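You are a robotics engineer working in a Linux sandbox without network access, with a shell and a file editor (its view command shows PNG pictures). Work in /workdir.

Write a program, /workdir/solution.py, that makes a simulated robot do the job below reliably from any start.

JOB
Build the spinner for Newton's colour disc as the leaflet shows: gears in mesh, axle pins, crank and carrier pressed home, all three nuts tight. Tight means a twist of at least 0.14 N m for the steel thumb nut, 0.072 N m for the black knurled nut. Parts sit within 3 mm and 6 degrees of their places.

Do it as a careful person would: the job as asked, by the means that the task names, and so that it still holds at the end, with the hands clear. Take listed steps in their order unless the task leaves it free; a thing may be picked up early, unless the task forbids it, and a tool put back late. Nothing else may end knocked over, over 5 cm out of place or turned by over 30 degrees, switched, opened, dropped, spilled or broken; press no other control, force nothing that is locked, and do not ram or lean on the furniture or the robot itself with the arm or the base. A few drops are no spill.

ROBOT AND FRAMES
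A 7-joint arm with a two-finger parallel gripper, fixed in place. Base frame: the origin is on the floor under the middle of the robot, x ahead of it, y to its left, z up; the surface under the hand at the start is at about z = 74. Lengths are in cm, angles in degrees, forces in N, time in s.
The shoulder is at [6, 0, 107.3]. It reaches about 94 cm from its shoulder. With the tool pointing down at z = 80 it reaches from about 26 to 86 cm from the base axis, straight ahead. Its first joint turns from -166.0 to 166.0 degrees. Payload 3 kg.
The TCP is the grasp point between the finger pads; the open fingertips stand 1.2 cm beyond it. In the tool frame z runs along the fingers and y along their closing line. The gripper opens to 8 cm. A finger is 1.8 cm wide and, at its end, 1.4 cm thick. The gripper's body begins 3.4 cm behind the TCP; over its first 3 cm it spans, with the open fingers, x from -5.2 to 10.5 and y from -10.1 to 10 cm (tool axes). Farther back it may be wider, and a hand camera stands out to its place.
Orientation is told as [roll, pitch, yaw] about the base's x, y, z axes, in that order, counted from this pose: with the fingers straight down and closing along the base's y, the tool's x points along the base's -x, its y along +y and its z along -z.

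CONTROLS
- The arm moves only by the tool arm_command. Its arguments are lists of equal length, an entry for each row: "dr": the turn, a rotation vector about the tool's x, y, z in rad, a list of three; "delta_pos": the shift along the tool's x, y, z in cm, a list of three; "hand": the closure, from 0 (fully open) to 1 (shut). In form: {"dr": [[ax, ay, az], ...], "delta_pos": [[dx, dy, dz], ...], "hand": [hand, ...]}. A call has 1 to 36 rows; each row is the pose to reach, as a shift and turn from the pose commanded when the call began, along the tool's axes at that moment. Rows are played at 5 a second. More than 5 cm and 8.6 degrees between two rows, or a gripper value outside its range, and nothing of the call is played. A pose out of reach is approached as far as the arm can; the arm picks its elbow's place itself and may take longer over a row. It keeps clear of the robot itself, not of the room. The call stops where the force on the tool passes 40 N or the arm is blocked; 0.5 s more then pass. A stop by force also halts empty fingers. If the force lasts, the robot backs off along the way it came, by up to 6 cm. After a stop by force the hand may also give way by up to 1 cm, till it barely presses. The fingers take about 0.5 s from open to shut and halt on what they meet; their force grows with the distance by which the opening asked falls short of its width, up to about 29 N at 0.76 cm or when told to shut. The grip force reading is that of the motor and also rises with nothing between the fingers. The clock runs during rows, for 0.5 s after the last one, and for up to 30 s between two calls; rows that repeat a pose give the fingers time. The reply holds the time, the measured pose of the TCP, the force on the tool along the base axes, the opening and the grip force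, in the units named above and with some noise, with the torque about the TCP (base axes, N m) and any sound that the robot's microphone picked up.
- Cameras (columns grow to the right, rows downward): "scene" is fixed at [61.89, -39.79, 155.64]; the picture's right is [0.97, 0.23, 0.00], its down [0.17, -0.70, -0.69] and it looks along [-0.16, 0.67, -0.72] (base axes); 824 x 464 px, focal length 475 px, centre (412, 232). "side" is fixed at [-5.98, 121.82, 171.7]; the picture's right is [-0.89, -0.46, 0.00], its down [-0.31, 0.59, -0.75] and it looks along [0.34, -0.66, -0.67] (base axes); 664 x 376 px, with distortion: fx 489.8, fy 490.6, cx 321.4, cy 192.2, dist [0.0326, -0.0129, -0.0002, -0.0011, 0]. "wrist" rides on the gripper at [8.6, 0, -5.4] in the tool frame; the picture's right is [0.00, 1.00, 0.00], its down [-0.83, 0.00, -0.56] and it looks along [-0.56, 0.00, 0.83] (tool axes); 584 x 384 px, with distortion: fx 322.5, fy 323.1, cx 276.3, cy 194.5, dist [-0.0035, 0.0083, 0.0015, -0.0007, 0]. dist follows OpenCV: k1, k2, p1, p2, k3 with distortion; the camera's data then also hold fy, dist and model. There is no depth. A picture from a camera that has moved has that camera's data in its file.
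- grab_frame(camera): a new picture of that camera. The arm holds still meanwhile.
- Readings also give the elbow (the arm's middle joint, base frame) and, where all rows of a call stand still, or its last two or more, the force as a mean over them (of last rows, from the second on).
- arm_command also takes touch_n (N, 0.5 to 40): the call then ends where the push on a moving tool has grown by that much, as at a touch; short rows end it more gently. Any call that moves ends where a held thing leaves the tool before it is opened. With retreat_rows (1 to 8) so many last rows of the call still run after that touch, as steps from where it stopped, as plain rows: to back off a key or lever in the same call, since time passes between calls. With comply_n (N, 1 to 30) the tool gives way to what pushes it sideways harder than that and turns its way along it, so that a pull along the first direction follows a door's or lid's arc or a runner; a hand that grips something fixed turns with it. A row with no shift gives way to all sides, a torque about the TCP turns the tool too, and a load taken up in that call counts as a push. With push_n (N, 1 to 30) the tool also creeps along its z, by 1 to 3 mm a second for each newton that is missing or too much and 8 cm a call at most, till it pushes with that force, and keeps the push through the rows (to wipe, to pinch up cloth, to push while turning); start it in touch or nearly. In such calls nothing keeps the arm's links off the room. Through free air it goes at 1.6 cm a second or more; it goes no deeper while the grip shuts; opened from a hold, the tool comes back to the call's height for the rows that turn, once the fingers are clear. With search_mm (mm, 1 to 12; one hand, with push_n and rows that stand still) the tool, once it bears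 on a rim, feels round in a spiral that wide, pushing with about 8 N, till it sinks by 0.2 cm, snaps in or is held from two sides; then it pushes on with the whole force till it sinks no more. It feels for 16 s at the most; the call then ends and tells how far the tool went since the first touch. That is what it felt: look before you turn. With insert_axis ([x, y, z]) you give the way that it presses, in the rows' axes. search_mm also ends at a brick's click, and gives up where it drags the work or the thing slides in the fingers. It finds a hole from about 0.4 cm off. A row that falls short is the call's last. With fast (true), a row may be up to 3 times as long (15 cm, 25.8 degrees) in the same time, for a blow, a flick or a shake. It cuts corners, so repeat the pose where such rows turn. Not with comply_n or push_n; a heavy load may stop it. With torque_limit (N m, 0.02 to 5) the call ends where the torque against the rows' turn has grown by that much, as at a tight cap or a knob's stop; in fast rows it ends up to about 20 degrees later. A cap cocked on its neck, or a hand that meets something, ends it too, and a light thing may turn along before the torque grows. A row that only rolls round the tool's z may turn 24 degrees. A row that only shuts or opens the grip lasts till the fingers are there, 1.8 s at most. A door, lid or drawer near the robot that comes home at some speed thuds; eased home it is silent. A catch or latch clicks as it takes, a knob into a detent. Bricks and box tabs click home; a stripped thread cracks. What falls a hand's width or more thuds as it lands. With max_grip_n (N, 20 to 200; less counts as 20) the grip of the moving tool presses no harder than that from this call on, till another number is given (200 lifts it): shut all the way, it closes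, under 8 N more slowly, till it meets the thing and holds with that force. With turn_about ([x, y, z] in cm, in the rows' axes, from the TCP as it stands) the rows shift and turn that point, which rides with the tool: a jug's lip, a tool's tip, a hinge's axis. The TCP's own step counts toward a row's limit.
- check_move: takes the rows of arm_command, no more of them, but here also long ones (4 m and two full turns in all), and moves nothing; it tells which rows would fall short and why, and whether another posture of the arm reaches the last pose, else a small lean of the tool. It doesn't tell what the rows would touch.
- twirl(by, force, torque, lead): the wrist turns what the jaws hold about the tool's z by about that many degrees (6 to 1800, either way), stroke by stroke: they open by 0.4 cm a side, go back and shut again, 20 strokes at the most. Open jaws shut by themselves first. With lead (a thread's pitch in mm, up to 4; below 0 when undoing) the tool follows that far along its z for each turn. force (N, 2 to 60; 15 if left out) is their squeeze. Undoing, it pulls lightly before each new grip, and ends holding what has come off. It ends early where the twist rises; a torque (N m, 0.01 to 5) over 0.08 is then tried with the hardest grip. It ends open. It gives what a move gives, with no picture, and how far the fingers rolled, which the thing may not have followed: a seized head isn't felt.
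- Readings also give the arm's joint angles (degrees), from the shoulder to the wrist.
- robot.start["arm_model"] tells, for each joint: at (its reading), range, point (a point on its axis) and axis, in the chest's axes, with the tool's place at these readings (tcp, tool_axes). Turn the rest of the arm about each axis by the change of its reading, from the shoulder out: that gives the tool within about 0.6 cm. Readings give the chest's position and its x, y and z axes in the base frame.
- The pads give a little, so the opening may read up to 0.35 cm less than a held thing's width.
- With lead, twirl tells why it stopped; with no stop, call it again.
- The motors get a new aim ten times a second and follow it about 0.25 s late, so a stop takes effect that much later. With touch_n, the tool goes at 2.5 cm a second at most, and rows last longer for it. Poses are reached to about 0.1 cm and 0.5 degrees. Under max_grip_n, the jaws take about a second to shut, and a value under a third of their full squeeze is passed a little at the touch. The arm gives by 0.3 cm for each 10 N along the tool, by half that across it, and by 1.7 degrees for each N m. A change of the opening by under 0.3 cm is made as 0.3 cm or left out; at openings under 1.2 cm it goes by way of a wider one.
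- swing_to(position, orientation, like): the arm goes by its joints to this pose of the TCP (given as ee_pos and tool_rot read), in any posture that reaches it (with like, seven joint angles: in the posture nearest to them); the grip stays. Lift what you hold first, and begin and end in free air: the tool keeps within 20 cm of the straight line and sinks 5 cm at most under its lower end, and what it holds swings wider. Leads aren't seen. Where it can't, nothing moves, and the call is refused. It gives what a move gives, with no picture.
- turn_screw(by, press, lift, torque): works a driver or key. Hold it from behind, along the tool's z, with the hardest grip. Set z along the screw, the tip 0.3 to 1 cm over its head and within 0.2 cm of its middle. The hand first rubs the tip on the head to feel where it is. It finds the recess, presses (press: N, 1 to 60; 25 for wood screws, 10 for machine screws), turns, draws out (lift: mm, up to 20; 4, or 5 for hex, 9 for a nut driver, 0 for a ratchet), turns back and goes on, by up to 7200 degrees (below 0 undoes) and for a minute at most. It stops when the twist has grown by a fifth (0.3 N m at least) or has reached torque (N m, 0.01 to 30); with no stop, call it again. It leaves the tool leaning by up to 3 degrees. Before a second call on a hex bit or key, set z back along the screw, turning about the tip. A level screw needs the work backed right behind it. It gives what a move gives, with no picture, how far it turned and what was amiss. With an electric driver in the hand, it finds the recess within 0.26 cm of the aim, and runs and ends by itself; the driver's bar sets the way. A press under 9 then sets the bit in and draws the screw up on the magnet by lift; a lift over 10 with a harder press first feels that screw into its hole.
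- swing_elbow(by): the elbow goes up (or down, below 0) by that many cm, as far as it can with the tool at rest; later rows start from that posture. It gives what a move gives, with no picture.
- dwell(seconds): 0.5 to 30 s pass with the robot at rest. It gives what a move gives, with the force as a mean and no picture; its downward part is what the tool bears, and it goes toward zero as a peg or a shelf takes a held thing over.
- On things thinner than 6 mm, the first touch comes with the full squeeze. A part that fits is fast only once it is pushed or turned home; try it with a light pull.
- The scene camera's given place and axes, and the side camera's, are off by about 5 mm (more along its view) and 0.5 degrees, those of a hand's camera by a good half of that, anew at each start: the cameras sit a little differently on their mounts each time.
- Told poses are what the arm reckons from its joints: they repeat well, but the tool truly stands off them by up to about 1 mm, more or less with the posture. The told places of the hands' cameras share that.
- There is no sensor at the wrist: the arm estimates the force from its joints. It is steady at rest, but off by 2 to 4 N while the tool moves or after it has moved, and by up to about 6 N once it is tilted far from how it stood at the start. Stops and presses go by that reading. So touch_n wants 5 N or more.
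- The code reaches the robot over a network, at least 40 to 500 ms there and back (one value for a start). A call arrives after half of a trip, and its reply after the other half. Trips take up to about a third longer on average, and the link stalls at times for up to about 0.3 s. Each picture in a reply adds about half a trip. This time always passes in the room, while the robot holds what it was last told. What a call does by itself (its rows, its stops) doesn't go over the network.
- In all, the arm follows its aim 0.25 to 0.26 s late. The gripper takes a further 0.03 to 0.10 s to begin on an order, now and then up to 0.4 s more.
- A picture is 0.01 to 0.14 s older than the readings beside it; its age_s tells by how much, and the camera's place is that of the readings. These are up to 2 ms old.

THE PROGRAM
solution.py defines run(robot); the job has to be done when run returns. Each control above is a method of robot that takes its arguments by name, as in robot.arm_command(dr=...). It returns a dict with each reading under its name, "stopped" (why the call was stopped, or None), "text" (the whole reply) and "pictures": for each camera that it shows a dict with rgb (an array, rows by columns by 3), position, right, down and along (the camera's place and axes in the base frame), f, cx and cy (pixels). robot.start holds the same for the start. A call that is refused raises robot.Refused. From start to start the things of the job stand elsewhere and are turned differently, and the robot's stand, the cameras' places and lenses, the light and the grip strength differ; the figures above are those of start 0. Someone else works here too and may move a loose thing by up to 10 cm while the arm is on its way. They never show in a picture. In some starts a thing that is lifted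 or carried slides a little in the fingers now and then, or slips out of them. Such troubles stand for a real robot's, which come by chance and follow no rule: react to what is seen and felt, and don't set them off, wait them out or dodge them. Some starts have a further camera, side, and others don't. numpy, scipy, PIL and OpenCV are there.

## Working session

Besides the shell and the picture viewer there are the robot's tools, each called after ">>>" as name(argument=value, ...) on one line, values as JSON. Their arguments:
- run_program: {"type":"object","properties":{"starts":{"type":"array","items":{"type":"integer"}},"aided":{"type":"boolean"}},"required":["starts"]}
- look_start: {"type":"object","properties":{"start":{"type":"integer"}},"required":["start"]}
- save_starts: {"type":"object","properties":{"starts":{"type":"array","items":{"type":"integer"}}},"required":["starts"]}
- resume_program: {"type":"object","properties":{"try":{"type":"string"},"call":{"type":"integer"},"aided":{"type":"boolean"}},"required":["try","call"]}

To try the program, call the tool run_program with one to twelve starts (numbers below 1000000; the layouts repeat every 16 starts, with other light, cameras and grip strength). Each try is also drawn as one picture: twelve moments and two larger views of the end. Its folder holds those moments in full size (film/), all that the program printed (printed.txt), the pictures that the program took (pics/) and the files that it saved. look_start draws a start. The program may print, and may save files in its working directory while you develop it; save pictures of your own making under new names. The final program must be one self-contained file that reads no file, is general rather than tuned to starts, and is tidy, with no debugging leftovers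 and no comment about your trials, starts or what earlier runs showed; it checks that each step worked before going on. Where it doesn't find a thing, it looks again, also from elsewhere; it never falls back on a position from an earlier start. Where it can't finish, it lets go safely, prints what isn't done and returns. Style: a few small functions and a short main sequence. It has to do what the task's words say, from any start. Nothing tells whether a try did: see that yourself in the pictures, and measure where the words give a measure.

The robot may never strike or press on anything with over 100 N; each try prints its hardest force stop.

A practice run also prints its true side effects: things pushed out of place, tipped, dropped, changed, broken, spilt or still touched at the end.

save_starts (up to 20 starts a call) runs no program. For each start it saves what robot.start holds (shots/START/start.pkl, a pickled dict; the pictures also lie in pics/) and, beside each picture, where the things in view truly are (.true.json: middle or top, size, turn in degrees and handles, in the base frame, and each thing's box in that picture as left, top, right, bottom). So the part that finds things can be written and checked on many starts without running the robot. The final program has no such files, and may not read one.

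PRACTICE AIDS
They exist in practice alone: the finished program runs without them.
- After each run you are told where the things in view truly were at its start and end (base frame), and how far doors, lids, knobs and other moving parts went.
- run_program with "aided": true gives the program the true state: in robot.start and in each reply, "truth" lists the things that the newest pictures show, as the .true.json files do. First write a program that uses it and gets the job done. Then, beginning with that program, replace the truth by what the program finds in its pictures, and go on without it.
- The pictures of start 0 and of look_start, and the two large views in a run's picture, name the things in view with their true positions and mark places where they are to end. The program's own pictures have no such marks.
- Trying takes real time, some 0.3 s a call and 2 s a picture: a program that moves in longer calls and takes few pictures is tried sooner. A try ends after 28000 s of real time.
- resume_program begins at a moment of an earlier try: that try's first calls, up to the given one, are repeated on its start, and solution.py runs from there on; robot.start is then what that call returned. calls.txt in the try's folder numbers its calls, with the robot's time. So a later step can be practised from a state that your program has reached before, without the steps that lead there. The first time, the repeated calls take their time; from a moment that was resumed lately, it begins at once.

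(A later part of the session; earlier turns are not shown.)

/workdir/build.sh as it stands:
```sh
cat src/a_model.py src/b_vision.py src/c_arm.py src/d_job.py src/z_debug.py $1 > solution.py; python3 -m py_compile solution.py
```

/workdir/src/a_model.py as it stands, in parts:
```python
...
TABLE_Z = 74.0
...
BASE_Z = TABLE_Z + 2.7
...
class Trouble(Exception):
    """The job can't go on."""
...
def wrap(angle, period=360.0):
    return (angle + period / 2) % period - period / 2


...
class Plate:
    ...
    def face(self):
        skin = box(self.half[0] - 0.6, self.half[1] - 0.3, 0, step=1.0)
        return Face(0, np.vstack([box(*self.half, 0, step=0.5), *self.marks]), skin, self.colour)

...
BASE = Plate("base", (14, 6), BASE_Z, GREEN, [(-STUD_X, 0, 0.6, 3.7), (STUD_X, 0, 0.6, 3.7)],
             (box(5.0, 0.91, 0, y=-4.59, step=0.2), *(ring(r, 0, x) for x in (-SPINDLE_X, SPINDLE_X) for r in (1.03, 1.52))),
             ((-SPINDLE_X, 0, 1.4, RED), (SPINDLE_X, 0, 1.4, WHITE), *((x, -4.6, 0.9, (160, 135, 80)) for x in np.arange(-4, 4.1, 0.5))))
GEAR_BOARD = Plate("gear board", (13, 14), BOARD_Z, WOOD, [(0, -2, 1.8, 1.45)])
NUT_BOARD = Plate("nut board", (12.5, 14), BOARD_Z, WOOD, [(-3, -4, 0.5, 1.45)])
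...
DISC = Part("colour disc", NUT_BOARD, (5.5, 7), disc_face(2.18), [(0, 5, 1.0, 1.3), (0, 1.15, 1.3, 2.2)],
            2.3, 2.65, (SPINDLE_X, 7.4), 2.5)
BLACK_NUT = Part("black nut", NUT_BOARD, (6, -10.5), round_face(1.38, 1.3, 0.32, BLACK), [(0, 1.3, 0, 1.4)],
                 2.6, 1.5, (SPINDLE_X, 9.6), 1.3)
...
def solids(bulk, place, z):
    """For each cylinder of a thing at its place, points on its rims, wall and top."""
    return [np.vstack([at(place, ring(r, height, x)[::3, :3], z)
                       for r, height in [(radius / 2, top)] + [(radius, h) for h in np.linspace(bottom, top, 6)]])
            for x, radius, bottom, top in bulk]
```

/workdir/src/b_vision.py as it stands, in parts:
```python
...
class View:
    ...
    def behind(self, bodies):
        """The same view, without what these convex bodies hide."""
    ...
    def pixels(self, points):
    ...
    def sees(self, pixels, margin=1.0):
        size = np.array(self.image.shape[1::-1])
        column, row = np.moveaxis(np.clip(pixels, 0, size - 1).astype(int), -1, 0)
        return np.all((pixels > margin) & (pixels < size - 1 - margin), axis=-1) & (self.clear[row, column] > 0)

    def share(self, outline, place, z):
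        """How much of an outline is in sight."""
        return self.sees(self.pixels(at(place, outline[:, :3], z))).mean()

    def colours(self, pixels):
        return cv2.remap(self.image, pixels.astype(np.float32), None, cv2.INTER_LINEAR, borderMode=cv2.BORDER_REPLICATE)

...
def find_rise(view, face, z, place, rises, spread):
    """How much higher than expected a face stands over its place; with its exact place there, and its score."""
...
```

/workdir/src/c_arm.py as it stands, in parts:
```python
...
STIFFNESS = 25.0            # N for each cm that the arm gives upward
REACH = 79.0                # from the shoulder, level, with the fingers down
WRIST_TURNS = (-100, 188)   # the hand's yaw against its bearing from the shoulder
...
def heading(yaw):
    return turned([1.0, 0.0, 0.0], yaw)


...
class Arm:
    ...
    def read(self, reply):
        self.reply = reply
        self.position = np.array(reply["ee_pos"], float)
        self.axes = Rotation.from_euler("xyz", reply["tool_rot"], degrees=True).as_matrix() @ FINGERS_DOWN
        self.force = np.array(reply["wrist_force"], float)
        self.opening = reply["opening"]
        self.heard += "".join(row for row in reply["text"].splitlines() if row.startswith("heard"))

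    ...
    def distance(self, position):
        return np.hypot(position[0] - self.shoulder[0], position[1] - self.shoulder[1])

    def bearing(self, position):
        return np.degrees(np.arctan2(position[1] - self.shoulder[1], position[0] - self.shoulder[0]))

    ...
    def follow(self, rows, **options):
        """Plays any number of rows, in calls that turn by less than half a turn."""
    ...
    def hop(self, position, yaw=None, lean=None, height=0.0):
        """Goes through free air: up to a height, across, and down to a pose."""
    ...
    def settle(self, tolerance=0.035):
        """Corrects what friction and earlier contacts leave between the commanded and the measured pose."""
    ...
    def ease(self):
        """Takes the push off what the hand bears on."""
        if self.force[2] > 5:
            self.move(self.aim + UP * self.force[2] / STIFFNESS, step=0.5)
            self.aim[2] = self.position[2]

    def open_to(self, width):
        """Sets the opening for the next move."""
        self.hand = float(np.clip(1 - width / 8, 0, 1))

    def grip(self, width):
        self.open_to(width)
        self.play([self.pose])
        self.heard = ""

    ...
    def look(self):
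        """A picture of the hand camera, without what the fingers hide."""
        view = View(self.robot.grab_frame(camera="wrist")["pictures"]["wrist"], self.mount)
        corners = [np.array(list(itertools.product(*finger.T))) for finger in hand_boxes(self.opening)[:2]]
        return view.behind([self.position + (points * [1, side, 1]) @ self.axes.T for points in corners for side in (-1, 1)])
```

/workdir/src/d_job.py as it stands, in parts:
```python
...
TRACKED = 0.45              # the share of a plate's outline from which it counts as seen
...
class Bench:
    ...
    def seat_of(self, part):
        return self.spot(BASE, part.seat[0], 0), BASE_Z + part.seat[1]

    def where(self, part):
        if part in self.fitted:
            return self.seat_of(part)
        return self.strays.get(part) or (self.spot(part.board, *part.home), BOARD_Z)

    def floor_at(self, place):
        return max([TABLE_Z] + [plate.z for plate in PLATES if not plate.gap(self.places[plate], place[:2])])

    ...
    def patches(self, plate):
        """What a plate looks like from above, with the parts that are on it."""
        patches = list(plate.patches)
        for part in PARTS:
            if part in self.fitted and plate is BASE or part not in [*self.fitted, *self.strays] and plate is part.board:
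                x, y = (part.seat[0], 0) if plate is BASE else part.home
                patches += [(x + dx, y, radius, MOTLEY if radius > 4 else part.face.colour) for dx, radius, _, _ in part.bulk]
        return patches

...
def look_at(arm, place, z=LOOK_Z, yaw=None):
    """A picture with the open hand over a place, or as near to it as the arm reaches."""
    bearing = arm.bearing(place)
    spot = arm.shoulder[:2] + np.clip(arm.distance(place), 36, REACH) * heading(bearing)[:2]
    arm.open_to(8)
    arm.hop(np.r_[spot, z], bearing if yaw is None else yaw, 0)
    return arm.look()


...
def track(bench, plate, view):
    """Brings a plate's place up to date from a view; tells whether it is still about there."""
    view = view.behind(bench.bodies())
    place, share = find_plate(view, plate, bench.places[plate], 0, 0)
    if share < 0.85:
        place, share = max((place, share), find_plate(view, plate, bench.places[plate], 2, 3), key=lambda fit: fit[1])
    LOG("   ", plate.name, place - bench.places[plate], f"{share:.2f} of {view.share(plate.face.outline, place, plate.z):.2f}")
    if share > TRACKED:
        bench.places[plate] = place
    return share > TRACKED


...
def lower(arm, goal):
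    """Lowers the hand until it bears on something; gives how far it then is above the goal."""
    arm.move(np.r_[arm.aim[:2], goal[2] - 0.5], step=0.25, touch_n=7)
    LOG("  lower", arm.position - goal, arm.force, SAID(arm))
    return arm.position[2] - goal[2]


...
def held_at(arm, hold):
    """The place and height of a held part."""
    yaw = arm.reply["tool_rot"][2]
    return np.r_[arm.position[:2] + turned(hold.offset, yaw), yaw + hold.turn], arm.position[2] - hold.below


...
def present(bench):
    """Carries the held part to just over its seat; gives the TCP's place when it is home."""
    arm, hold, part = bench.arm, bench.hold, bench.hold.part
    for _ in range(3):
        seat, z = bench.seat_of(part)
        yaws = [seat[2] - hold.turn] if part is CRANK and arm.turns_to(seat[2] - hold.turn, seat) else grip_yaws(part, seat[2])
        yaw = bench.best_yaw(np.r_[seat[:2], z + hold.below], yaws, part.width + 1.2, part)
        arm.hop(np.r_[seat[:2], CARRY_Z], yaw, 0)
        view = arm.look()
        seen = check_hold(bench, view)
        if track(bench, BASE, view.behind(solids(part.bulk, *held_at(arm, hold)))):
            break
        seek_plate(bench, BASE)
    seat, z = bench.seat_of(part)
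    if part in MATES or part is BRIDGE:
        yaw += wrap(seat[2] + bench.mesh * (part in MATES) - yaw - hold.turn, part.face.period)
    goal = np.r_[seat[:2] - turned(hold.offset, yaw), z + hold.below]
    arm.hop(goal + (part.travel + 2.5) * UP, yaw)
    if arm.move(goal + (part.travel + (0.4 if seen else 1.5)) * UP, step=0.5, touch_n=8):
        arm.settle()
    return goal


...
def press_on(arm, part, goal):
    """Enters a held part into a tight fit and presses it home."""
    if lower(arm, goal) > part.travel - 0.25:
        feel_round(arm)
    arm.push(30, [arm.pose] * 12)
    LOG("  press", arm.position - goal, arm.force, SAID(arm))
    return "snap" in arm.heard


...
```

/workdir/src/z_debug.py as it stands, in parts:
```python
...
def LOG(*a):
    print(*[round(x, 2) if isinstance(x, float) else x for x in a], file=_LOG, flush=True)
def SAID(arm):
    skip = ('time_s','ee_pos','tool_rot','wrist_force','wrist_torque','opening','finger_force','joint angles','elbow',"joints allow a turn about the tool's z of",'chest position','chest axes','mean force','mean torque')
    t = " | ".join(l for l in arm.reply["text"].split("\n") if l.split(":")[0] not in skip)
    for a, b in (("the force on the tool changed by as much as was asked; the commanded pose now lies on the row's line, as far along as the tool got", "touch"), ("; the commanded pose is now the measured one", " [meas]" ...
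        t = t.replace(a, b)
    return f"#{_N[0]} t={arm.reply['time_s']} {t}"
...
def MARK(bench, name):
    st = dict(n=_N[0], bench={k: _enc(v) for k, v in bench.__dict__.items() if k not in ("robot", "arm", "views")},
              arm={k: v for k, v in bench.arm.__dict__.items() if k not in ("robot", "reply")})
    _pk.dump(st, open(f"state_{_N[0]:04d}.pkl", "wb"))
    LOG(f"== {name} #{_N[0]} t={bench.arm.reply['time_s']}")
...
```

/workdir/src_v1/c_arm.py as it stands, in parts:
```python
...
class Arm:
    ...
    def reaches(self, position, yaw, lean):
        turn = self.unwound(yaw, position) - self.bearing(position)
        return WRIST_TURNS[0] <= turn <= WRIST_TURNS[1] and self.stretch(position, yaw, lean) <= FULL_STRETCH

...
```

View /workdir/runs/011_start4/film.png

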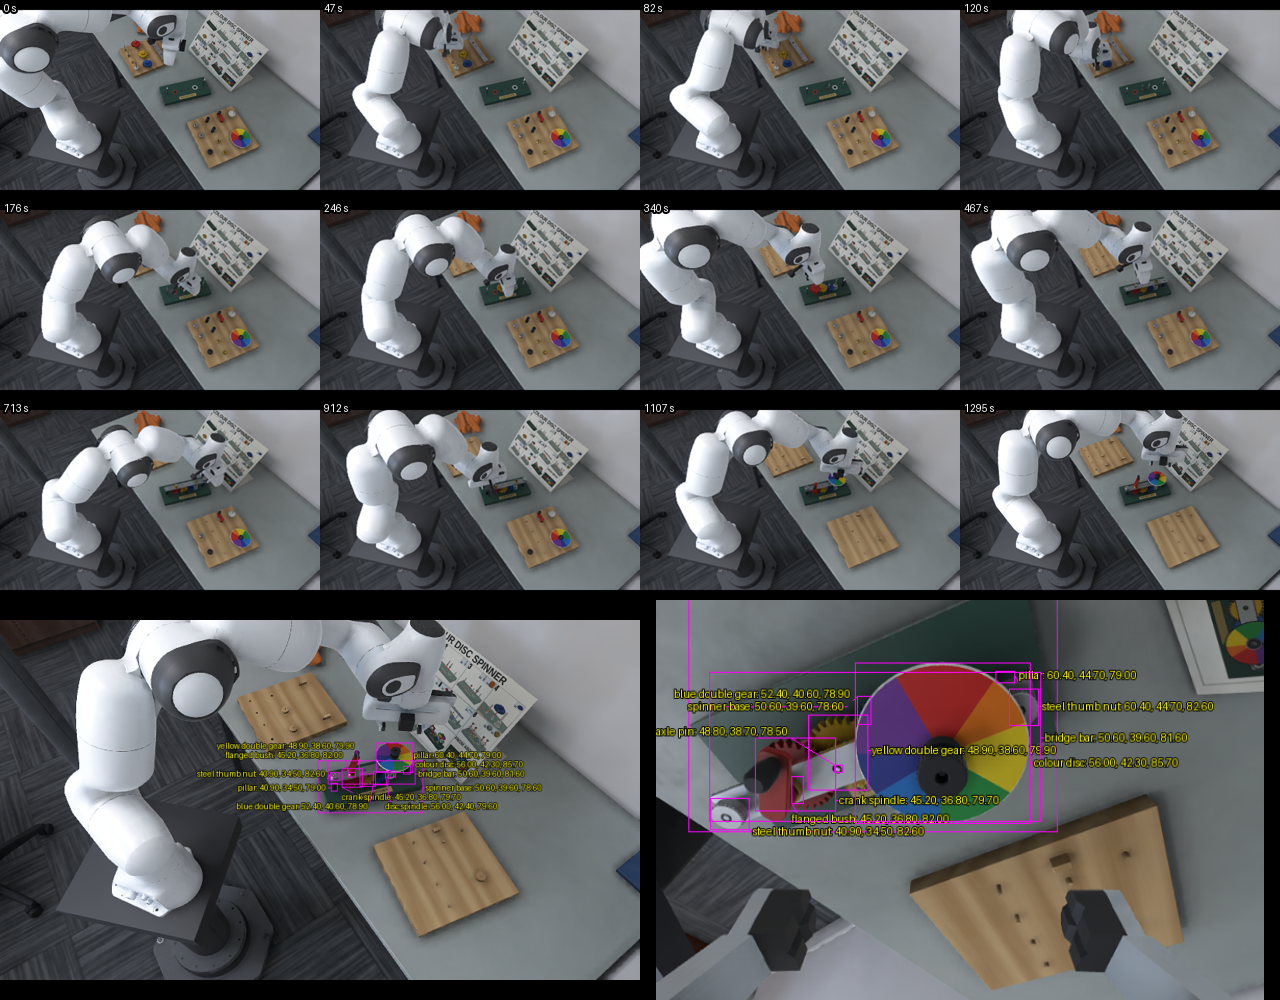

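```bash
cd /workdir && cat mont.py && python3 - <<'E'
import glob,cv2,numpy as np
ims=[]
for s in (17,21,22):
    f=sorted(glob.glob(f'runs/015_start{s}/pics/*_wrist.png'))[-3]; ims.append(cv2.imread(f)); print(f)
for s in (16,19,20):
    f=sorted(glob.glob(f'runs/015_start{s}/pics/*_wrist.png'))[-3]; ims.append(cv2.imread(f)); print(f)
ims=[cv2.resize(i,(584,384)) for i in ims]
cv2.imwrite('v/m.png',np.vstack([np.hstack(ims[:3]),np.hstack(ims[3:])]))
E
```

```text
import sys, cv2, numpy as np
def mont(paths, out, cols=2, scale=1.0, crop=None, labels=None):
    ims=[]
    for i,p in enumerate(paths):
        im=cv2.imread(p) if isinstance(p,str) else p
        if crop is not None: im=im[crop[1]:crop[3],crop[0]:crop[2]]
        im=cv2.resize(im,None,fx=scale,fy=scale,interpolation=cv2.INTER_CUBIC if scale>=1 else cv2.INTER_AREA)
        if labels: cv2.putText(im,str(labels[i]),(3,14),cv2.FONT_HERSHEY_SIMPLEX,0.5,(0,255,255),1)
        ims.append(im)
    h=max(i.shape[0] for i in ims); w=max(i.shape[1] for i in ims)
    rows=(len(ims)+cols-1)//cols
    M=np.zeros((rows*h,cols*w,3),np.uint8)
    for k,im in enumerate(ims):
        r,c=divmod(k,cols); M[r*h:r*h+im.shape[0],c*w:c*w+im.shape[1]]=im
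    cv2.imwrite(out,M)
runs/015_start17/pics/387_wrist.png
runs/015_start21/pics/056_wrist.png
runs/015_start22/pics/199_wrist.png
runs/015_start16/pics/290_wrist.png
runs/015_start19/pics/272_wrist.png
runs/015_start20/pics/282_wrist.png
```

View /workdir/v/m.png

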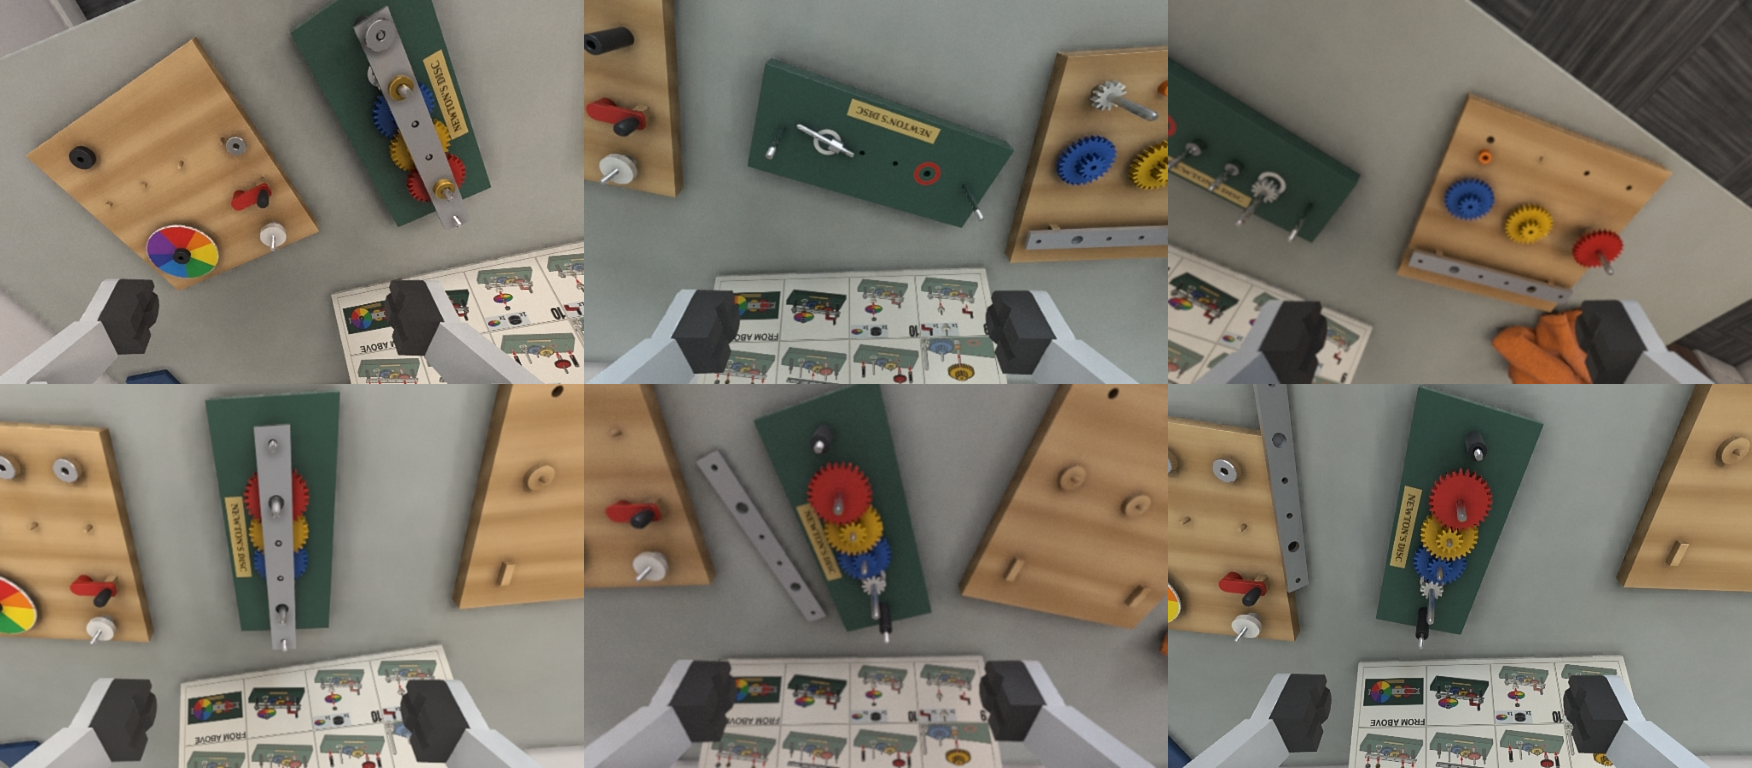

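```bash
cd /workdir && cp -r src src_v3 && python3 - <<'E'
import re
def sub(path, a, b):
    s=open(path).read(); assert s.count(a)==1,(a,s.count(a)); open(path,'w').write(s.replace(a,b))
J='src/d_job.py'
sub('src/a_model.py','[(0, -2, 1.8, 1.45)]','[(0, -2, 2.4, 1.45)]')
sub(J,'''    """A picture with the open hand over a place, or as near to it as the arm reaches."""''','''    """A picture with the hand over a place, or as near to it as the arm reaches."""''')
sub(J,'''    arm.open_to(8)
    arm.hop(np.r_[spot, z], bearing''','''    arm.hop(np.r_[spot, z], bearing''')
sub(J,'''    def where(self, part):
        if part in self.fitted:''','''    def where(self, part):
        if self.hold and part is self.hold.part:
            return held_at(self.arm, self.hold)
        if part in self.fitted:''')
sub(J,'''    LOG("   ", plate.name, place - bench.places[plate], f"{share:.2f} of {view.share(plate.face.outline, place, plate.z):.2f}")
    if share > TRACKED:
        bench.places[plate] = place
    return share > TRACKED
''','''    in_sight = view.share(plate.face.outline, place, plate.z)
    LOG("   ", plate.name, place - bench.places[plate], f"{share:.2f} of {in_sight:.2f}")
    if share > TRACKED and in_sight > 0.18:
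        bench.places[plate] = place
    return bench.places[plate] is place


def open_view(bench, plate, view):
    """This view, or one from farther aside if the held part hides too much of a plate."""
    arm, view = bench.arm, view.behind(solids(bench.hold.part.bulk, *bench.where(bench.hold.part)))
    shifts = [np.zeros(3)] + [far * heading(angle) for far in (5, 9) for angle in range(0, 360, 30)]
    shift = max((s for s in shifts if arm.distance(arm.aim + s) < REACH + 1),
                key=lambda s: min(view.share(plate.face.outline, bench.places[plate] - s, plate.z), 0.55) - np.linalg.norm(s) / 50)
    if not shift.any():
        return view
    arm.hop(arm.aim + shift)
    return arm.look()
''')
sub(J,'''        if track(bench, BASE, view.behind(solids(part.bulk, *held_at(arm, hold)))):''','''        if track(bench, BASE, open_view(bench, BASE, view)):''')
sub(J,'''            if part in self.fitted and plate is BASE or part not in [*self.fitted, *self.strays] and plate is part.board:''',
'''            if part in self.fitted and plate is BASE or self.at_home(part) and plate is part.board:''')
sub(J,'''    def floor_at(self, place):''','''    def at_home(self, part):
        return part not in [*self.fitted, *self.strays, self.hold and self.hold.part]

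    def floor_at(self, place):''')
sub(J,'''    arm.push(30, [arm.pose] * 12)
    LOG("  press", arm.position - goal, arm.force, SAID(arm))
    return "snap" in arm.heard
''','''    for force in (15, 25, 30, 30, 30, 30):
        arm.push(force, [arm.pose + np.r_[arm.force[:2] * GIVE * (arm.force[2] > 10), 0, 0, 0]] * 7)
        LOG("  press", force, arm.position - goal, arm.force, SAID(arm))
        if "snap" in arm.heard:
            return True
    return False
''')
sub('src/c_arm.py','''REACH = 79.0 ''','''GIVE = 0.015                # and cm for each N that it gives sideways
REACH = 79.0 ''')
E
cat > x5.py <<'E'

_B = []
_fit2, _screw = fit, screw_on
def fit(bench, part):
    _B[:] = [bench]
    return _fit2(bench, part)
def disc_ring(bench, v=None):
    v = v or bench.arm.look(); seat, z = bench.seat_of(DISC)
    a = np.radians(np.arange(360.))
    P = np.c_[seat[0] + 3.8*np.cos(a), seat[1] + 3.8*np.sin(a), np.full(360, z + 1.3)]
    px = v.pixels(P); c = v.colours(px[None])[0]
    ok = v.sees(px) & (np.ptp(c, axis=1) > 0.35 * c.max(1))
    return c / (c.sum(1, keepdims=True) + 1), ok
def disc_turn(ref, now):
    e = [np.mean(np.minimum(np.abs(np.roll(ref[0], k, 0) - now[0]).sum(1), 0.3)[np.roll(ref[1], k) & now[1]]) for k in range(360)]
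    return int(wrap(np.nanargmin(e)))
def tq(arm):
    r = arm.reply
    return f"T{np.array(r['wrist_torque'])[2]:.3f}" + (f"/{np.array(r['mean torque'])[2]:.3f}" if 'mean torque' in r else '')
def try_stroke(bench, ref, push, side=0.0, by=264, step=22, free=False, fast=False):
    arm = bench.arm
    seat, z = bench.seat_of(BLACK_NUT)
    y0 = arm.bearing(arm.aim) + 180
    arm.grip(3.4); arm.follow([np.r_[_B[2], y, 0] for y in np.linspace(arm.yaw, y0, 14)[1:]]); arm.settle(0.06)
    v = arm.look(); d0 = disc_turn(ref, disc_ring(bench, v))
    rise, _, sc = find_rise(v, BLACK_NUT.face, z, seat, np.arange(-0.3, 1.2, 0.15), 0)
    if not free: arm.grip(0)
    z0 = arm.position[2]
    shift = side * GIVE * heading(seat[2] + 90)
    rows = [np.r_[arm.aim + shift, y0 - a, 0] for a in np.arange(step, by + 1, step)]
    if push:
        arm.push(push, [np.r_[arm.aim + shift, y0, 0]] * 8)
        rows = [np.r_[arm.aim, y0 - a, 0] for a in np.arange(step, by + 1, step)]
        arm.push(push, rows + rows[-1:] * 3)
    else:
        arm.follow(rows + rows[-1:] * 3)
    f, t, said = arm.force, tq(arm), SAID(arm)
    d1 = disc_turn(ref, disc_ring(bench))
    LOG(f"{'FREE' if free else 'push'} {push} side {side}: nut {rise:.2f}({sc:.2f}) hand {arm.yaw - y0:.0f} disc {d0} -> {d1} ({wrap(d1-d0+135)-135:.0f}) z {z0-BASE_Z:.2f} -> {arm.position[2]-BASE_Z:.2f}", f, t, arm.opening, said)
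    arm.ease()
_pick = pick
def pick(bench, part):
    if part is BLACK_NUT: _B.append(disc_ring(bench))
    return _pick(bench, part)
def screw_on(arm, part, goal):
    if part is not BLACK_NUT: return _screw(arm, part, goal)
    bench, ref = _B
    lower(arm, goal); MARK(bench, "on stud")
    _B.append(np.r_[goal[:2], bench.seat_of(part)[1] + 1.75])
    arm.push(6, [np.r_[arm.aim, arm.yaw - a, 0] for a in np.arange(15, 61, 15)]); LOG("  first", arm.position - goal, arm.force, SAID(arm)); arm.ease()
    LOG(sorted(arm.reply))
    for push, side, free in [(0,0,1),(0,0,0),(0,0,0),(4,0,0),(4,0,0),(4,0,0),(4,0,0),(0,0,0),(0,0,1),(10,0,0),(10,0,0),(20,0,0),(20,0,0),(30,0,0),(30,0,0),(30,0,0),(30,15,0),(30,-15,0),(0,8,0),(0,0,0),(0,0,1)]:
        try_stroke(bench, ref, push, side, free=free)
    return True
_seek = seek_part
def seek_part(bench, part):
    if bench.lost_at is not None:
        for turn in (0, 25, -25):
            look_at(bench.arm, bench.lost_at + 0.3 * turn * heading(bench.arm.bearing(bench.lost_at) + 90) - 8 * heading(bench.arm.bearing(bench.lost_at)), TABLE_Z + 30)
        raise Trouble("dropped " + part.name)
    return _seek(bench, part)
E
sh build.sh x5.py && grep -n "bench.where\|bench.hold\|\.bodies(" src/d_job.py
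```

```text
70:        arm, bodies = self.arm, np.vstack(self.bodies(without))
139:    view = view.behind(bench.bodies())
152:    arm, view = bench.arm, view.behind(solids(bench.hold.part.bulk, *bench.where(bench.hold.part)))
169:        bench.places[plate], share = find_plate(view.behind(bench.bodies()), plate, place, 3, 5)
178:    view = view.behind(bench.bodies(part))
192:    last = np.r_[(bench.where(part)[0] if bench.lost_at is None else bench.lost_at)[:2], 0]
268:    hole, lean = np.r_[bench.where(part)[0][:2], BOARD_Z - 1.7], lean - 90 - LYING_TILT
344:        if at_home and arm.distance(bench.where(part)[0]) > REACH:
346:        place, z = bench.where(part)
352:        found, score = find_face(view, part.face, z, bench.where(part)[0], 1.2)
353:        LOG(" ", part.name, "seen", found - bench.where(part)[0], f"{score:.2f} yaw {arm.yaw - arm.bearing(place):.0f}")
368:            place, z = bench.where(part)
395:    bench.hold = Hold(part, np.array([ahead, bench.aside]), arm.position[2] - z, place[2] - yaw)
396:    LOG("  grip", arm.opening, arm.force, bench.hold)
409:    arm, hold, part = bench.arm, bench.hold, bench.hold.part
427:    arm, hold, part = bench.arm, bench.hold, bench.hold.part
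509:    if bench.hold and arm.holds(bench.hold.part.width):
512:    if bench.hold:
513:        bench.hold, bench.lost_at = None, arm.position
520:    if not bench.hold:
524:    bench.hold = None
```

>>> run_program(starts=[19,20,23,25,26])

```text
start 19: the program ran to its end; ended at 895 s after 414 calls; force stops 0; side effects: none; picture: runs/016_start19/film.png
truly, at the start (base frame, cm): spinner base middle [46.3, 43.3, 78.6], turned 64.0 degrees; pillar middle [55.8, 20.0, 78.5], turned -131.0 degrees; flanged bush middle [64.9, 12.1, 76.9], turned -131.0 degrees; pillar middle [60.3, 16.1, 78.5], turned -131.0 degrees; flanged bush middle [69.4, 8.2, 76.9], turned -131.0 degrees; orange spacer middle [16.4, 54.3, 76.7], turned -146.0 degrees; crank spindle middle [16.6, 67.6, 79.1], turned -56.0 degrees; disc spindle middle [20.0, 48.9, 79.1], turned -56.0 degrees; blue double gear middle [26.0, 53.5, 77.9], turned -56.0 degrees; yellow double gear middle [22.1, 61.1, 77.9], turned -56.0 degrees; bridge bar middle [30.8, 66.9, 77.5], turned -56.0 degrees; colour disc middle [74.0, 18.8, 77.8], turned -131.0 degrees; axle pin middle [9.8, 64.3, 78.0], turned -146.0 degrees; steel thumb nut middle [51.5, 15.1, 76.9], turned -131.0 degrees; axle pin middle [13.1, 59.3, 78.0], turned -146.0 degrees; steel thumb nut middle [56.1, 11.2, 76.9], turned -131.0 degrees
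truly, at the end (base frame, cm): spinner base middle [46.2, 43.3, 78.6], turned 64.0 degrees; pillar middle [51.0, 53.2, 79.0], turned -114.0 degrees; flanged bush middle [48.9, 48.6, 82.1], turned -117.0 degrees; pillar middle [41.4, 33.4, 79.0], turned -119.0 degrees; flanged bush middle [43.6, 37.7, 82.0], turned -116.0 degrees; orange spacer middle [45.4, 41.4, 78.4], turned -176.0 degrees; crank spindle middle [43.6, 37.8, 79.7], turned -114.0 degrees; disc spindle middle [48.9, 48.7, 79.7], turned -83.0 degrees; blue double gear middle [47.1, 45.1, 78.8], turned 37.0 degrees; yellow double gear middle [45.3, 41.5, 79.8], turned -119.0 degrees; bridge bar middle [46.2, 43.2, 81.6], turned -116.0 degrees; colour disc middle [74.0, 18.8, 77.8], turned -131.0 degrees; axle pin middle [45.3, 41.5, 78.5], turned 150.0 degrees; steel thumb nut middle [50.6, 50.0, 82.6], turned -105.0 degrees; axle pin middle [47.1, 45.1, 78.5], turned -172.0 degrees; steel thumb nut middle [41.4, 33.4, 82.6], turned 114.0 degrees
Not done: the crank was not found

start 20: the program ran to its end; ended at 93 s after 48 calls; force stops 0; side effects: none; picture: runs/016_start20/film.png
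truly, at the start (base frame, cm): spinner base middle [50.7, 39.7, 78.6], turned 27.0 degrees; pillar middle [64.6, 21.9, 78.5], turned -146.0 degrees; flanged bush middle [71.3, 11.9, 76.9], turned -146.0 degrees; pillar middle [67.9, 16.9, 78.5], turned -146.0 degrees; flanged bush middle [74.6, 6.9, 76.9], turned -146.0 degrees; orange spacer middle [15.1, 54.0, 76.7], turned -140.0 degrees; crank spindle middle [13.9, 67.2, 79.1], turned -50.0 degrees; disc spindle middle [19.3, 49.0, 79.1], turned -50.0 degrees; blue double gear middle [24.7, 54.1, 77.9], turned -50.0 degrees; yellow double gear middle [20.1, 61.3, 77.9], turned -50.0 degrees; bridge bar middle [28.2, 68.0, 77.5], turned -50.0 degrees; colour disc middle [81.8, 15.9, 77.8], turned -146.0 degrees; axle pin middle [7.5, 63.2, 78.0], turned -140.0 degrees; steel thumb nut middle [59.2, 18.3, 76.9], turned -146.0 degrees; axle pin middle [11.3, 58.6, 78.0], turned -140.0 degrees; steel thumb nut middle [62.5, 13.3, 76.9], turned -146.0 degrees
truly, at the end (base frame, cm): spinner base middle [50.7, 39.7, 78.6], turned 27.0 degrees; pillar middle [64.6, 21.9, 78.5], turned -146.0 degrees; flanged bush middle [71.3, 11.9, 76.9], turned -146.0 degrees; pillar middle [67.9, 16.9, 78.5], turned -146.0 degrees; flanged bush middle [74.6, 6.9, 76.9], turned -146.0 degrees; orange spacer middle [15.2, 54.0, 76.7], turned -140.0 degrees; crank spindle middle [13.9, 67.2, 79.1], turned -50.0 degrees; disc spindle middle [19.3, 49.0, 79.1], turned -50.0 degrees; blue double gear middle [24.8, 54.1, 77.9], turned -50.0 degrees; yellow double gear middle [20.1, 61.3, 77.9], turned -50.0 degrees; bridge bar middle [28.2, 68.0, 77.5], turned -50.0 degrees; colour disc middle [81.8, 15.9, 77.8], turned -146.0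 degrees; axle pin middle [7.5, 63.2, 78.0], turned -140.0 degrees; steel thumb nut middle [59.2, 18.3, 76.9], turned -146.0 degrees; axle pin middle [51.8, 44.6, 77.3], turned -174.0 degrees; steel thumb nut middle [62.5, 13.3, 76.9], turned -146.0 degrees
Not done: dropped axle pin

start 23: the program ran to its end; ended at 1046 s after 433 calls; force stops 0; side effects: none; picture: runs/016_start23/film.png
truly, at the start (base frame, cm): spinner base middle [41.9, 38.6, 78.6], turned 18.0 degrees; pillar middle [59.0, 18.6, 78.5], turned -120.0 degrees; flanged bush middle [69.4, 12.7, 76.9], turned -120.0 degrees; pillar middle [64.2, 15.7, 78.5], turned -120.0 degrees; flanged bush middle [74.7, 9.7, 76.9], turned -120.0 degrees; orange spacer middle [14.5, 55.7, 76.7], turned -138.0 degrees; crank spindle middle [12.6, 68.9, 79.1], turned -48.0 degrees; disc spindle middle [18.9, 50.9, 79.1], turned -48.0 degrees; blue double gear middle [24.1, 56.3, 77.9], turned -48.0 degrees; yellow double gear middle [19.1, 63.2, 77.9], turned -48.0 degrees; bridge bar middle [26.9, 70.3, 77.5], turned -48.0 degrees; colour disc middle [77.1, 21.0, 77.8], turned -120.0 degrees; axle pin middle [6.4, 64.5, 78.0], turned -138.0 degrees; steel thumb nut middle [55.8, 13.0, 76.9], turned -120.0 degrees; axle pin middle [10.5, 60.1, 78.0], turned -138.0 degrees; steel thumb nut middle [61.0, 10.0, 76.9], turned -120.0 degrees
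truly, at the end (base frame, cm): spinner base middle [41.9, 38.6, 78.6], turned 17.0 degrees; pillar middle [52.4, 41.9, 79.0], turned -117.0 degrees; flanged bush middle [47.6, 40.4, 82.1], turned -161.0 degrees; pillar middle [31.4, 35.3, 79.0], turned -147.0 degrees; flanged bush middle [36.1, 36.8, 82.2], turned -162.0 degrees; crank spindle middle [36.1, 36.8, 79.6], turned -138.0 degrees; disc spindle middle [47.7, 40.4, 79.6], turned -105.0 degrees; blue double gear middle [43.8, 39.2, 78.9], turned 45.0 degrees; yellow double gear middle [39.9, 38.0, 79.9], turned -162.0 degrees; bridge bar middle [41.8, 38.6, 81.6], turned -163.0 degrees; colour disc middle [77.1, 21.1, 77.8], turned -120.0 degrees; axle pin middle [39.9, 38.0, 78.5], turned -179.0 degrees; steel thumb nut middle [52.4, 41.9, 82.6], turned 58.0 degrees; axle pin middle [43.8, 39.2, 78.5], turned -179.0 degrees; steel thumb nut middle [30.6, 39.5, 77.7], turned -137.0 degrees; red crank middle [31.7, 38.2, 77.6], turned 51.0 degrees
Not done: the crank was not found

start 25: the program ran to its end; ended at 992 s after 447 calls; force stops 0; side effects: none; picture: runs/016_start25/film.png
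truly, at the start (base frame, cm): spinner base middle [67.8, 37.0, 78.6], turned 59.0 degrees; pillar middle [78.0, 19.2, 78.5], turned -153.0 degrees; flanged bush middle [83.4, 8.5, 76.9], turned -153.0 degrees; pillar middle [80.7, 13.9, 78.5], turned -153.0 degrees; flanged bush middle [86.2, 3.2, 76.9], turned -153.0 degrees; orange spacer middle [39.6, 46.1, 76.7], turned -110.0 degrees; crank spindle middle [31.8, 56.9, 79.1], turned -20.0 degrees; disc spindle middle [37.5, 42.2, 78.7], turned -14.0 degrees; blue double gear middle [47.8, 51.1, 77.9], turned -20.0 degrees; yellow double gear middle [40.2, 54.9, 77.9], turned -20.0 degrees; bridge bar middle [43.8, 64.8, 77.5], turned -20.0 degrees; colour disc middle [94.4, 11.3, 77.8], turned -153.0 degrees; axle pin middle [28.3, 50.2, 78.0], turned -110.0 degrees; steel thumb nut middle [72.2, 16.2, 76.9], turned -153.0 degrees; axle pin middle [34.0, 48.2, 78.0], turned -110.0 degrees; steel thumb nut middle [74.9, 10.9, 76.9], turned -153.0 degrees
truly, at the end (base frame, cm): spinner base middle [65.0, 34.3, 78.6], turned 53.0 degrees; pillar middle [71.6, 43.1, 79.0], turned -120.0 degrees; flanged bush middle [68.6, 39.2, 82.0], turned -149.0 degrees; pillar middle [58.4, 25.5, 79.0], turned -135.0 degrees; flanged bush middle [61.4, 29.5, 82.2], turned -126.0 degrees; orange spacer middle [63.8, 32.6, 78.4], turned -137.0 degrees; crank spindle middle [61.4, 29.4, 79.7], turned -86.0 degrees; disc spindle middle [68.6, 39.1, 79.6], turned -20.0 degrees; blue double gear middle [66.2, 35.9, 78.8], turned 84.0 degrees; yellow double gear middle [63.8, 32.7, 79.8], turned -101.0 degrees; bridge bar middle [65.0, 34.3, 81.6], turned -127.0 degrees; colour disc middle [83.3, 9.3, 77.8], turned -140.0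 degrees; axle pin middle [63.8, 32.7, 78.5], turned -142.0 degrees; steel thumb nut middle [71.6, 43.1, 82.6], turned 95.0 degrees; axle pin middle [66.2, 35.9, 78.5], turned 170.0 degrees; steel thumb nut middle [58.4, 25.5, 82.6], turned -134.0 degrees
Not done: the fingers missed their hold

start 26: the program ran to its end; ended at 1029 s after 447 calls; force stops 0; side effects: none; picture: runs/016_start26/film.png
truly, at the start (base frame, cm): spinner base middle [54.9, 46.9, 78.6], turned -54.0 degrees; pillar middle [60.7, 20.0, 78.5], turned -129.0 degrees; flanged bush middle [70.0, 12.4, 76.9], turned -129.0 degrees; pillar middle [65.4, 16.2, 78.5], turned -129.0 degrees; flanged bush middle [74.7, 8.7, 76.9], turned -129.0 degrees; orange spacer middle [21.8, 60.5, 76.7], turned -138.0 degrees; crank spindle middle [20.1, 73.7, 79.1], turned -48.0 degrees; disc spindle middle [26.1, 55.6, 79.1], turned -48.0 degrees; blue double gear middle [31.4, 61.0, 77.9], turned -48.0 degrees; yellow double gear middle [26.5, 68.0, 77.9], turned -48.0 degrees; bridge bar middle [34.3, 75.0, 77.5], turned -48.0 degrees; colour disc middle [78.9, 19.4, 77.8], turned -129.0 degrees; axle pin middle [13.8, 69.4, 78.0], turned -138.0 degrees; steel thumb nut middle [56.6, 15.0, 76.9], turned -129.0 degrees; axle pin middle [17.8, 65.0, 78.0], turned -138.0 degrees; steel thumb nut middle [61.3, 11.2, 76.9], turned -129.0 degrees
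truly, at the end (base frame, cm): spinner base middle [56.4, 48.8, 78.6], turned -64.0 degrees; pillar middle [61.2, 38.9, 79.0], turned -109.0 degrees; flanged bush middle [59.1, 43.3, 82.0], turned -63.0 degrees; pillar middle [51.6, 58.7, 79.0], turned -105.0 degrees; flanged bush middle [53.8, 54.3, 82.2], turned -69.0 degrees; crank spindle middle [53.8, 54.2, 79.6], turned -80.0 degrees; disc spindle middle [59.1, 43.3, 79.6], turned -98.0 degrees; blue double gear middle [57.3, 47.0, 78.8], turned -38.0 degrees; yellow double gear middle [55.5, 50.6, 79.8], turned -61.0 degrees; bridge bar middle [56.4, 48.8, 81.6], turned -64.0 degrees; colour disc middle [59.1, 43.3, 85.7], turned -111.0 degrees; axle pin middle [55.5, 50.6, 78.5], turned 142.0 degrees; steel thumb nut middle [61.2, 38.9, 82.6], turned -97.0 degrees; axle pin middle [57.3, 47.0, 78.5], turned 172.0 degrees; steel thumb nut middle [51.6, 58.7, 82.6], turned -57.0 degrees; red crank middle [52.0, 57.2, 85.2], turned -63.0 degrees
CRASH
```

```bash
cd /workdir; echo ---26; grep -n "== " runs/016_start26/log.txt | tr '\n' ' '; echo; sed -n '/== crank #/,$p' runs/016_start26/log.txt | cut -c1-260
```

```text
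---26
19:== axle pin #24 t=53.4 29:== axle pin #42 t=83.3 41:== disc spindle #67 t=122.5 50:== spacer #85 t=149.2 59:== blue gear #106 t=182.3 69:== yellow gear #128 t=214.5 79:== crank spindle #150 t=249.1 89:== pillar #174 t=284.0 98:== pillar #194 t=316.9 109:== bridge #219 t=356.1 123:== bush #258 t=419.6 134:== bush #275 t=463.4 145:== thumb nut #298 t=506.9 156:== thumb nut #321 t=674.0 168:== crank #345 t=880.4 186:== carrier #377 t=934.3 197:== colour disc #403 t=969.1 206:== black nut #426 t=1001.3 213:== on stud #443 t=1025.5 
== crank #345 t=880.4
    nut board [ 0.05 -0.06  0.03] 0.85 of 0.44
  crank seen [ 0.69 -0.48 -1.05] 0.83 yaw 119
  grip 1.67 [-1.  -0.6  0.5] hold([-0.04 -0.02],2.01,-180.0)
  in hand [ 0.   -0.09] rise -1.26 turn 0.88 score 0.60 open 1.67
    base [ 0.95  1.66 -3.21] 0.30 of 0.19
  SEEK base [ 56.39  48.77 295.76] [ 1.49  1.91 -9.63] 0.38 0.8
  in hand [ 0.  -0.1] rise 0.04 turn -3.47 score 0.79 open 1.67
    base [-0.02  0.02 -0.16] 0.90 of 0.27
  lower [-0.05  0.11  0.18] [-1.3  0.5  0.9] #365 t=916.1 stop 10: touch
  press 15 [-0.01  0.14  0.19] [-5.1 -3.4 15.7] #366 t=918.1 
  press 25 [0.01 0.17 0.15] [-5.3 -3.3 24.5] #367 t=920.2 
  press 30 [-0.01  0.24  0.09] [-6.6 -4.7 29.7] #368 t=922.2 
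  press 30 [-0.03  0.21  0.09] [-5.3 -2.1 29.8] #369 t=924.2 
  press 30 [-0.05  0.2   0.09] [-3.2 -1.9 30. ] #370 t=926.2 
  press 30 [-0.06  0.19  0.08] [-2.7 -1.8 29.9] #371 t=928.2 
    base [ 0.02  0.01 -0.01] 0.91 of 0.27
  seated [0.   0.15] rise 1.21 score 0.34 False
== carrier #377 t=934.3
    nut board [-0.05  0.03 -0.07] 0.97 of 0.33
  carrier seen [ 0.02  0.05 -0.01] 0.88 yaw 41
  grip 0.54 [-3.7  0.1 -0.1] hold([-0.01 -0.06],3.52,-105.0)
  in hand [-0.   -0.03] rise -0.82 turn 0.00 score 0.70 open 0.54
    base [-0.01 -0.03  0.12] 0.94 of 0.44
  lower [ 0.02  0.01 -0.49] [-2.3  0.1  0.5] #395 t=959.2 
  press 15 [ 0.14  0.11 -0.75] [-3.  -2.5 15.9] #396 t=961.2 
  press 25 [ 0.13  0.13 -0.83] [-3.5 -2.6 24.7] #397 t=963.2 heard: snap
    base [ 0.03 -0.    0.04] 0.95 of 0.49
  seated [ 0.   -0.02] rise 0.06 score 0.80 True
== colour disc #403 t=969.1
    nut board [-0.05  0.03 -0.04] 0.93 of 0.47
  colour disc seen [0.07 0.03 0.02] 0.81 yaw 51
  grip 2.21 [-0.8 -0.7 -0.1] hold([ 0.08 -0.05],2.61,-105.0)
  in hand [-0.   -0.02] rise -0.02 turn 0.00 score 0.77 open 2.21
    base [-0.04  0.01  0.06] 0.94 of 0.33
  lower [ 0.11 -0.01  0.03] [-1.5  0.   1.8] #422 t=997.9 stop 14: touch
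    base [ 0.02  0.01 -0.06] 0.97 of 0.27
  seated [ 0.   -0.07] rise -0.01 score 0.76 True
== black nut #426 t=1001.3
    nut board [0.06 0.03 0.03] 0.99 of 0.83
  black nut seen [ 0.01 -0.03  0.01] 0.85 yaw 46
  grip 2.5 [-2.5  0.4  0.3] hold([ 0.03 -0.04],1.51,-90.0)
  in hand [-0.   -0.04] rise -0.03 turn 0.00 score 0.77 open 2.5
    base [-0.    0.01  0.02] 0.93 of 0.23
  lower [ 0.02 -0.02  0.6 ] [-0.8 -0.2  2.8] #443 t=1025.5 stop 7: touch
== on stud #443 t=1025.5
  first [0.07 0.02 0.58] [-2.5 -0.2  6.5] #444 t=1027.0 
['chest axes', 'chest position', 'ee_pos', 'elbow', 'finger_force', 'joint angles', "joints allow a turn about the tool's z of", 'opening', 'pictures', 'stopped', 'text', 'time_s', 'tool_rot', 'wrist_force', 'wrist_torque']
lt_home = join(bench.arm, part, present(bench))
  File "solution.py", line 1296, in screw_on
    try_stroke(bench, ref, push, side, free=free)
    ~~~~~~~~~~^^^^^^^^^^^^^^^^^^^^^^^^^^^^^^^^^^^
  File "solution.py", line 1267, in try_stroke
    arm.grip(3.4); arm.follow([np.r_[_B[2], y, 0] for y in np.linspace(arm.yaw, y0, 14)[1:]]); arm.settle(0.06)
                   ~~~~~~~~~~^^^^^^^^^^^^^^^^^^^^^^^^^^^^^^^^^^^^^^^^^^^^^^^^^^^^^^^^^^^^^^^^
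  File "solution.py", line 564, in follow
    if not self.play(rows[:count], **options):
           ~~~~~~~~~^^^^^^^^^^^^^^^^^^^^^^^^^
  File "solution.py", line 535, in play
    self.read(self.robot.arm_command(
              ~~~~~~~~~~~~~~~~~~~~~~^
        dr=[Rotation.from_matrix(self.aim_axes.T @ tool_axes(*row[3:])).as_rotvec().tolist() for row in rows],
        ^^^^^^^^^^^^^^^^^^^^^^^^^^^^^^^^^^^^^^^^^^^^^^^^^^^^^^^^^^^^^^^^^^^^^^^^^^^^^^^^^^^^^^^^^^^^^^^^^^^^^^
        delta_pos=[((row[:3] - self.aim) @ self.aim_axes).tolist() for row in rows],
        ^^^^^^^^^^^^^^^^^^^^^^^^^^^^^^^^^^^^^^^^^^^^^^^^^^^^^^^^^^^^^^^^^^^^^^^^^^^^
        hand=[self.hand] * len(rows), **options))
        ^^^^^^^^^^^^^^^^^^^^^^^^^^^^^^^^^^^^^^^^
  File "solution.py", line 1206, in call
    return f(**kw)
           ~~~~~~~~~~~~^^
Refused: row 1 steps farther than a row can; nothing moved
```

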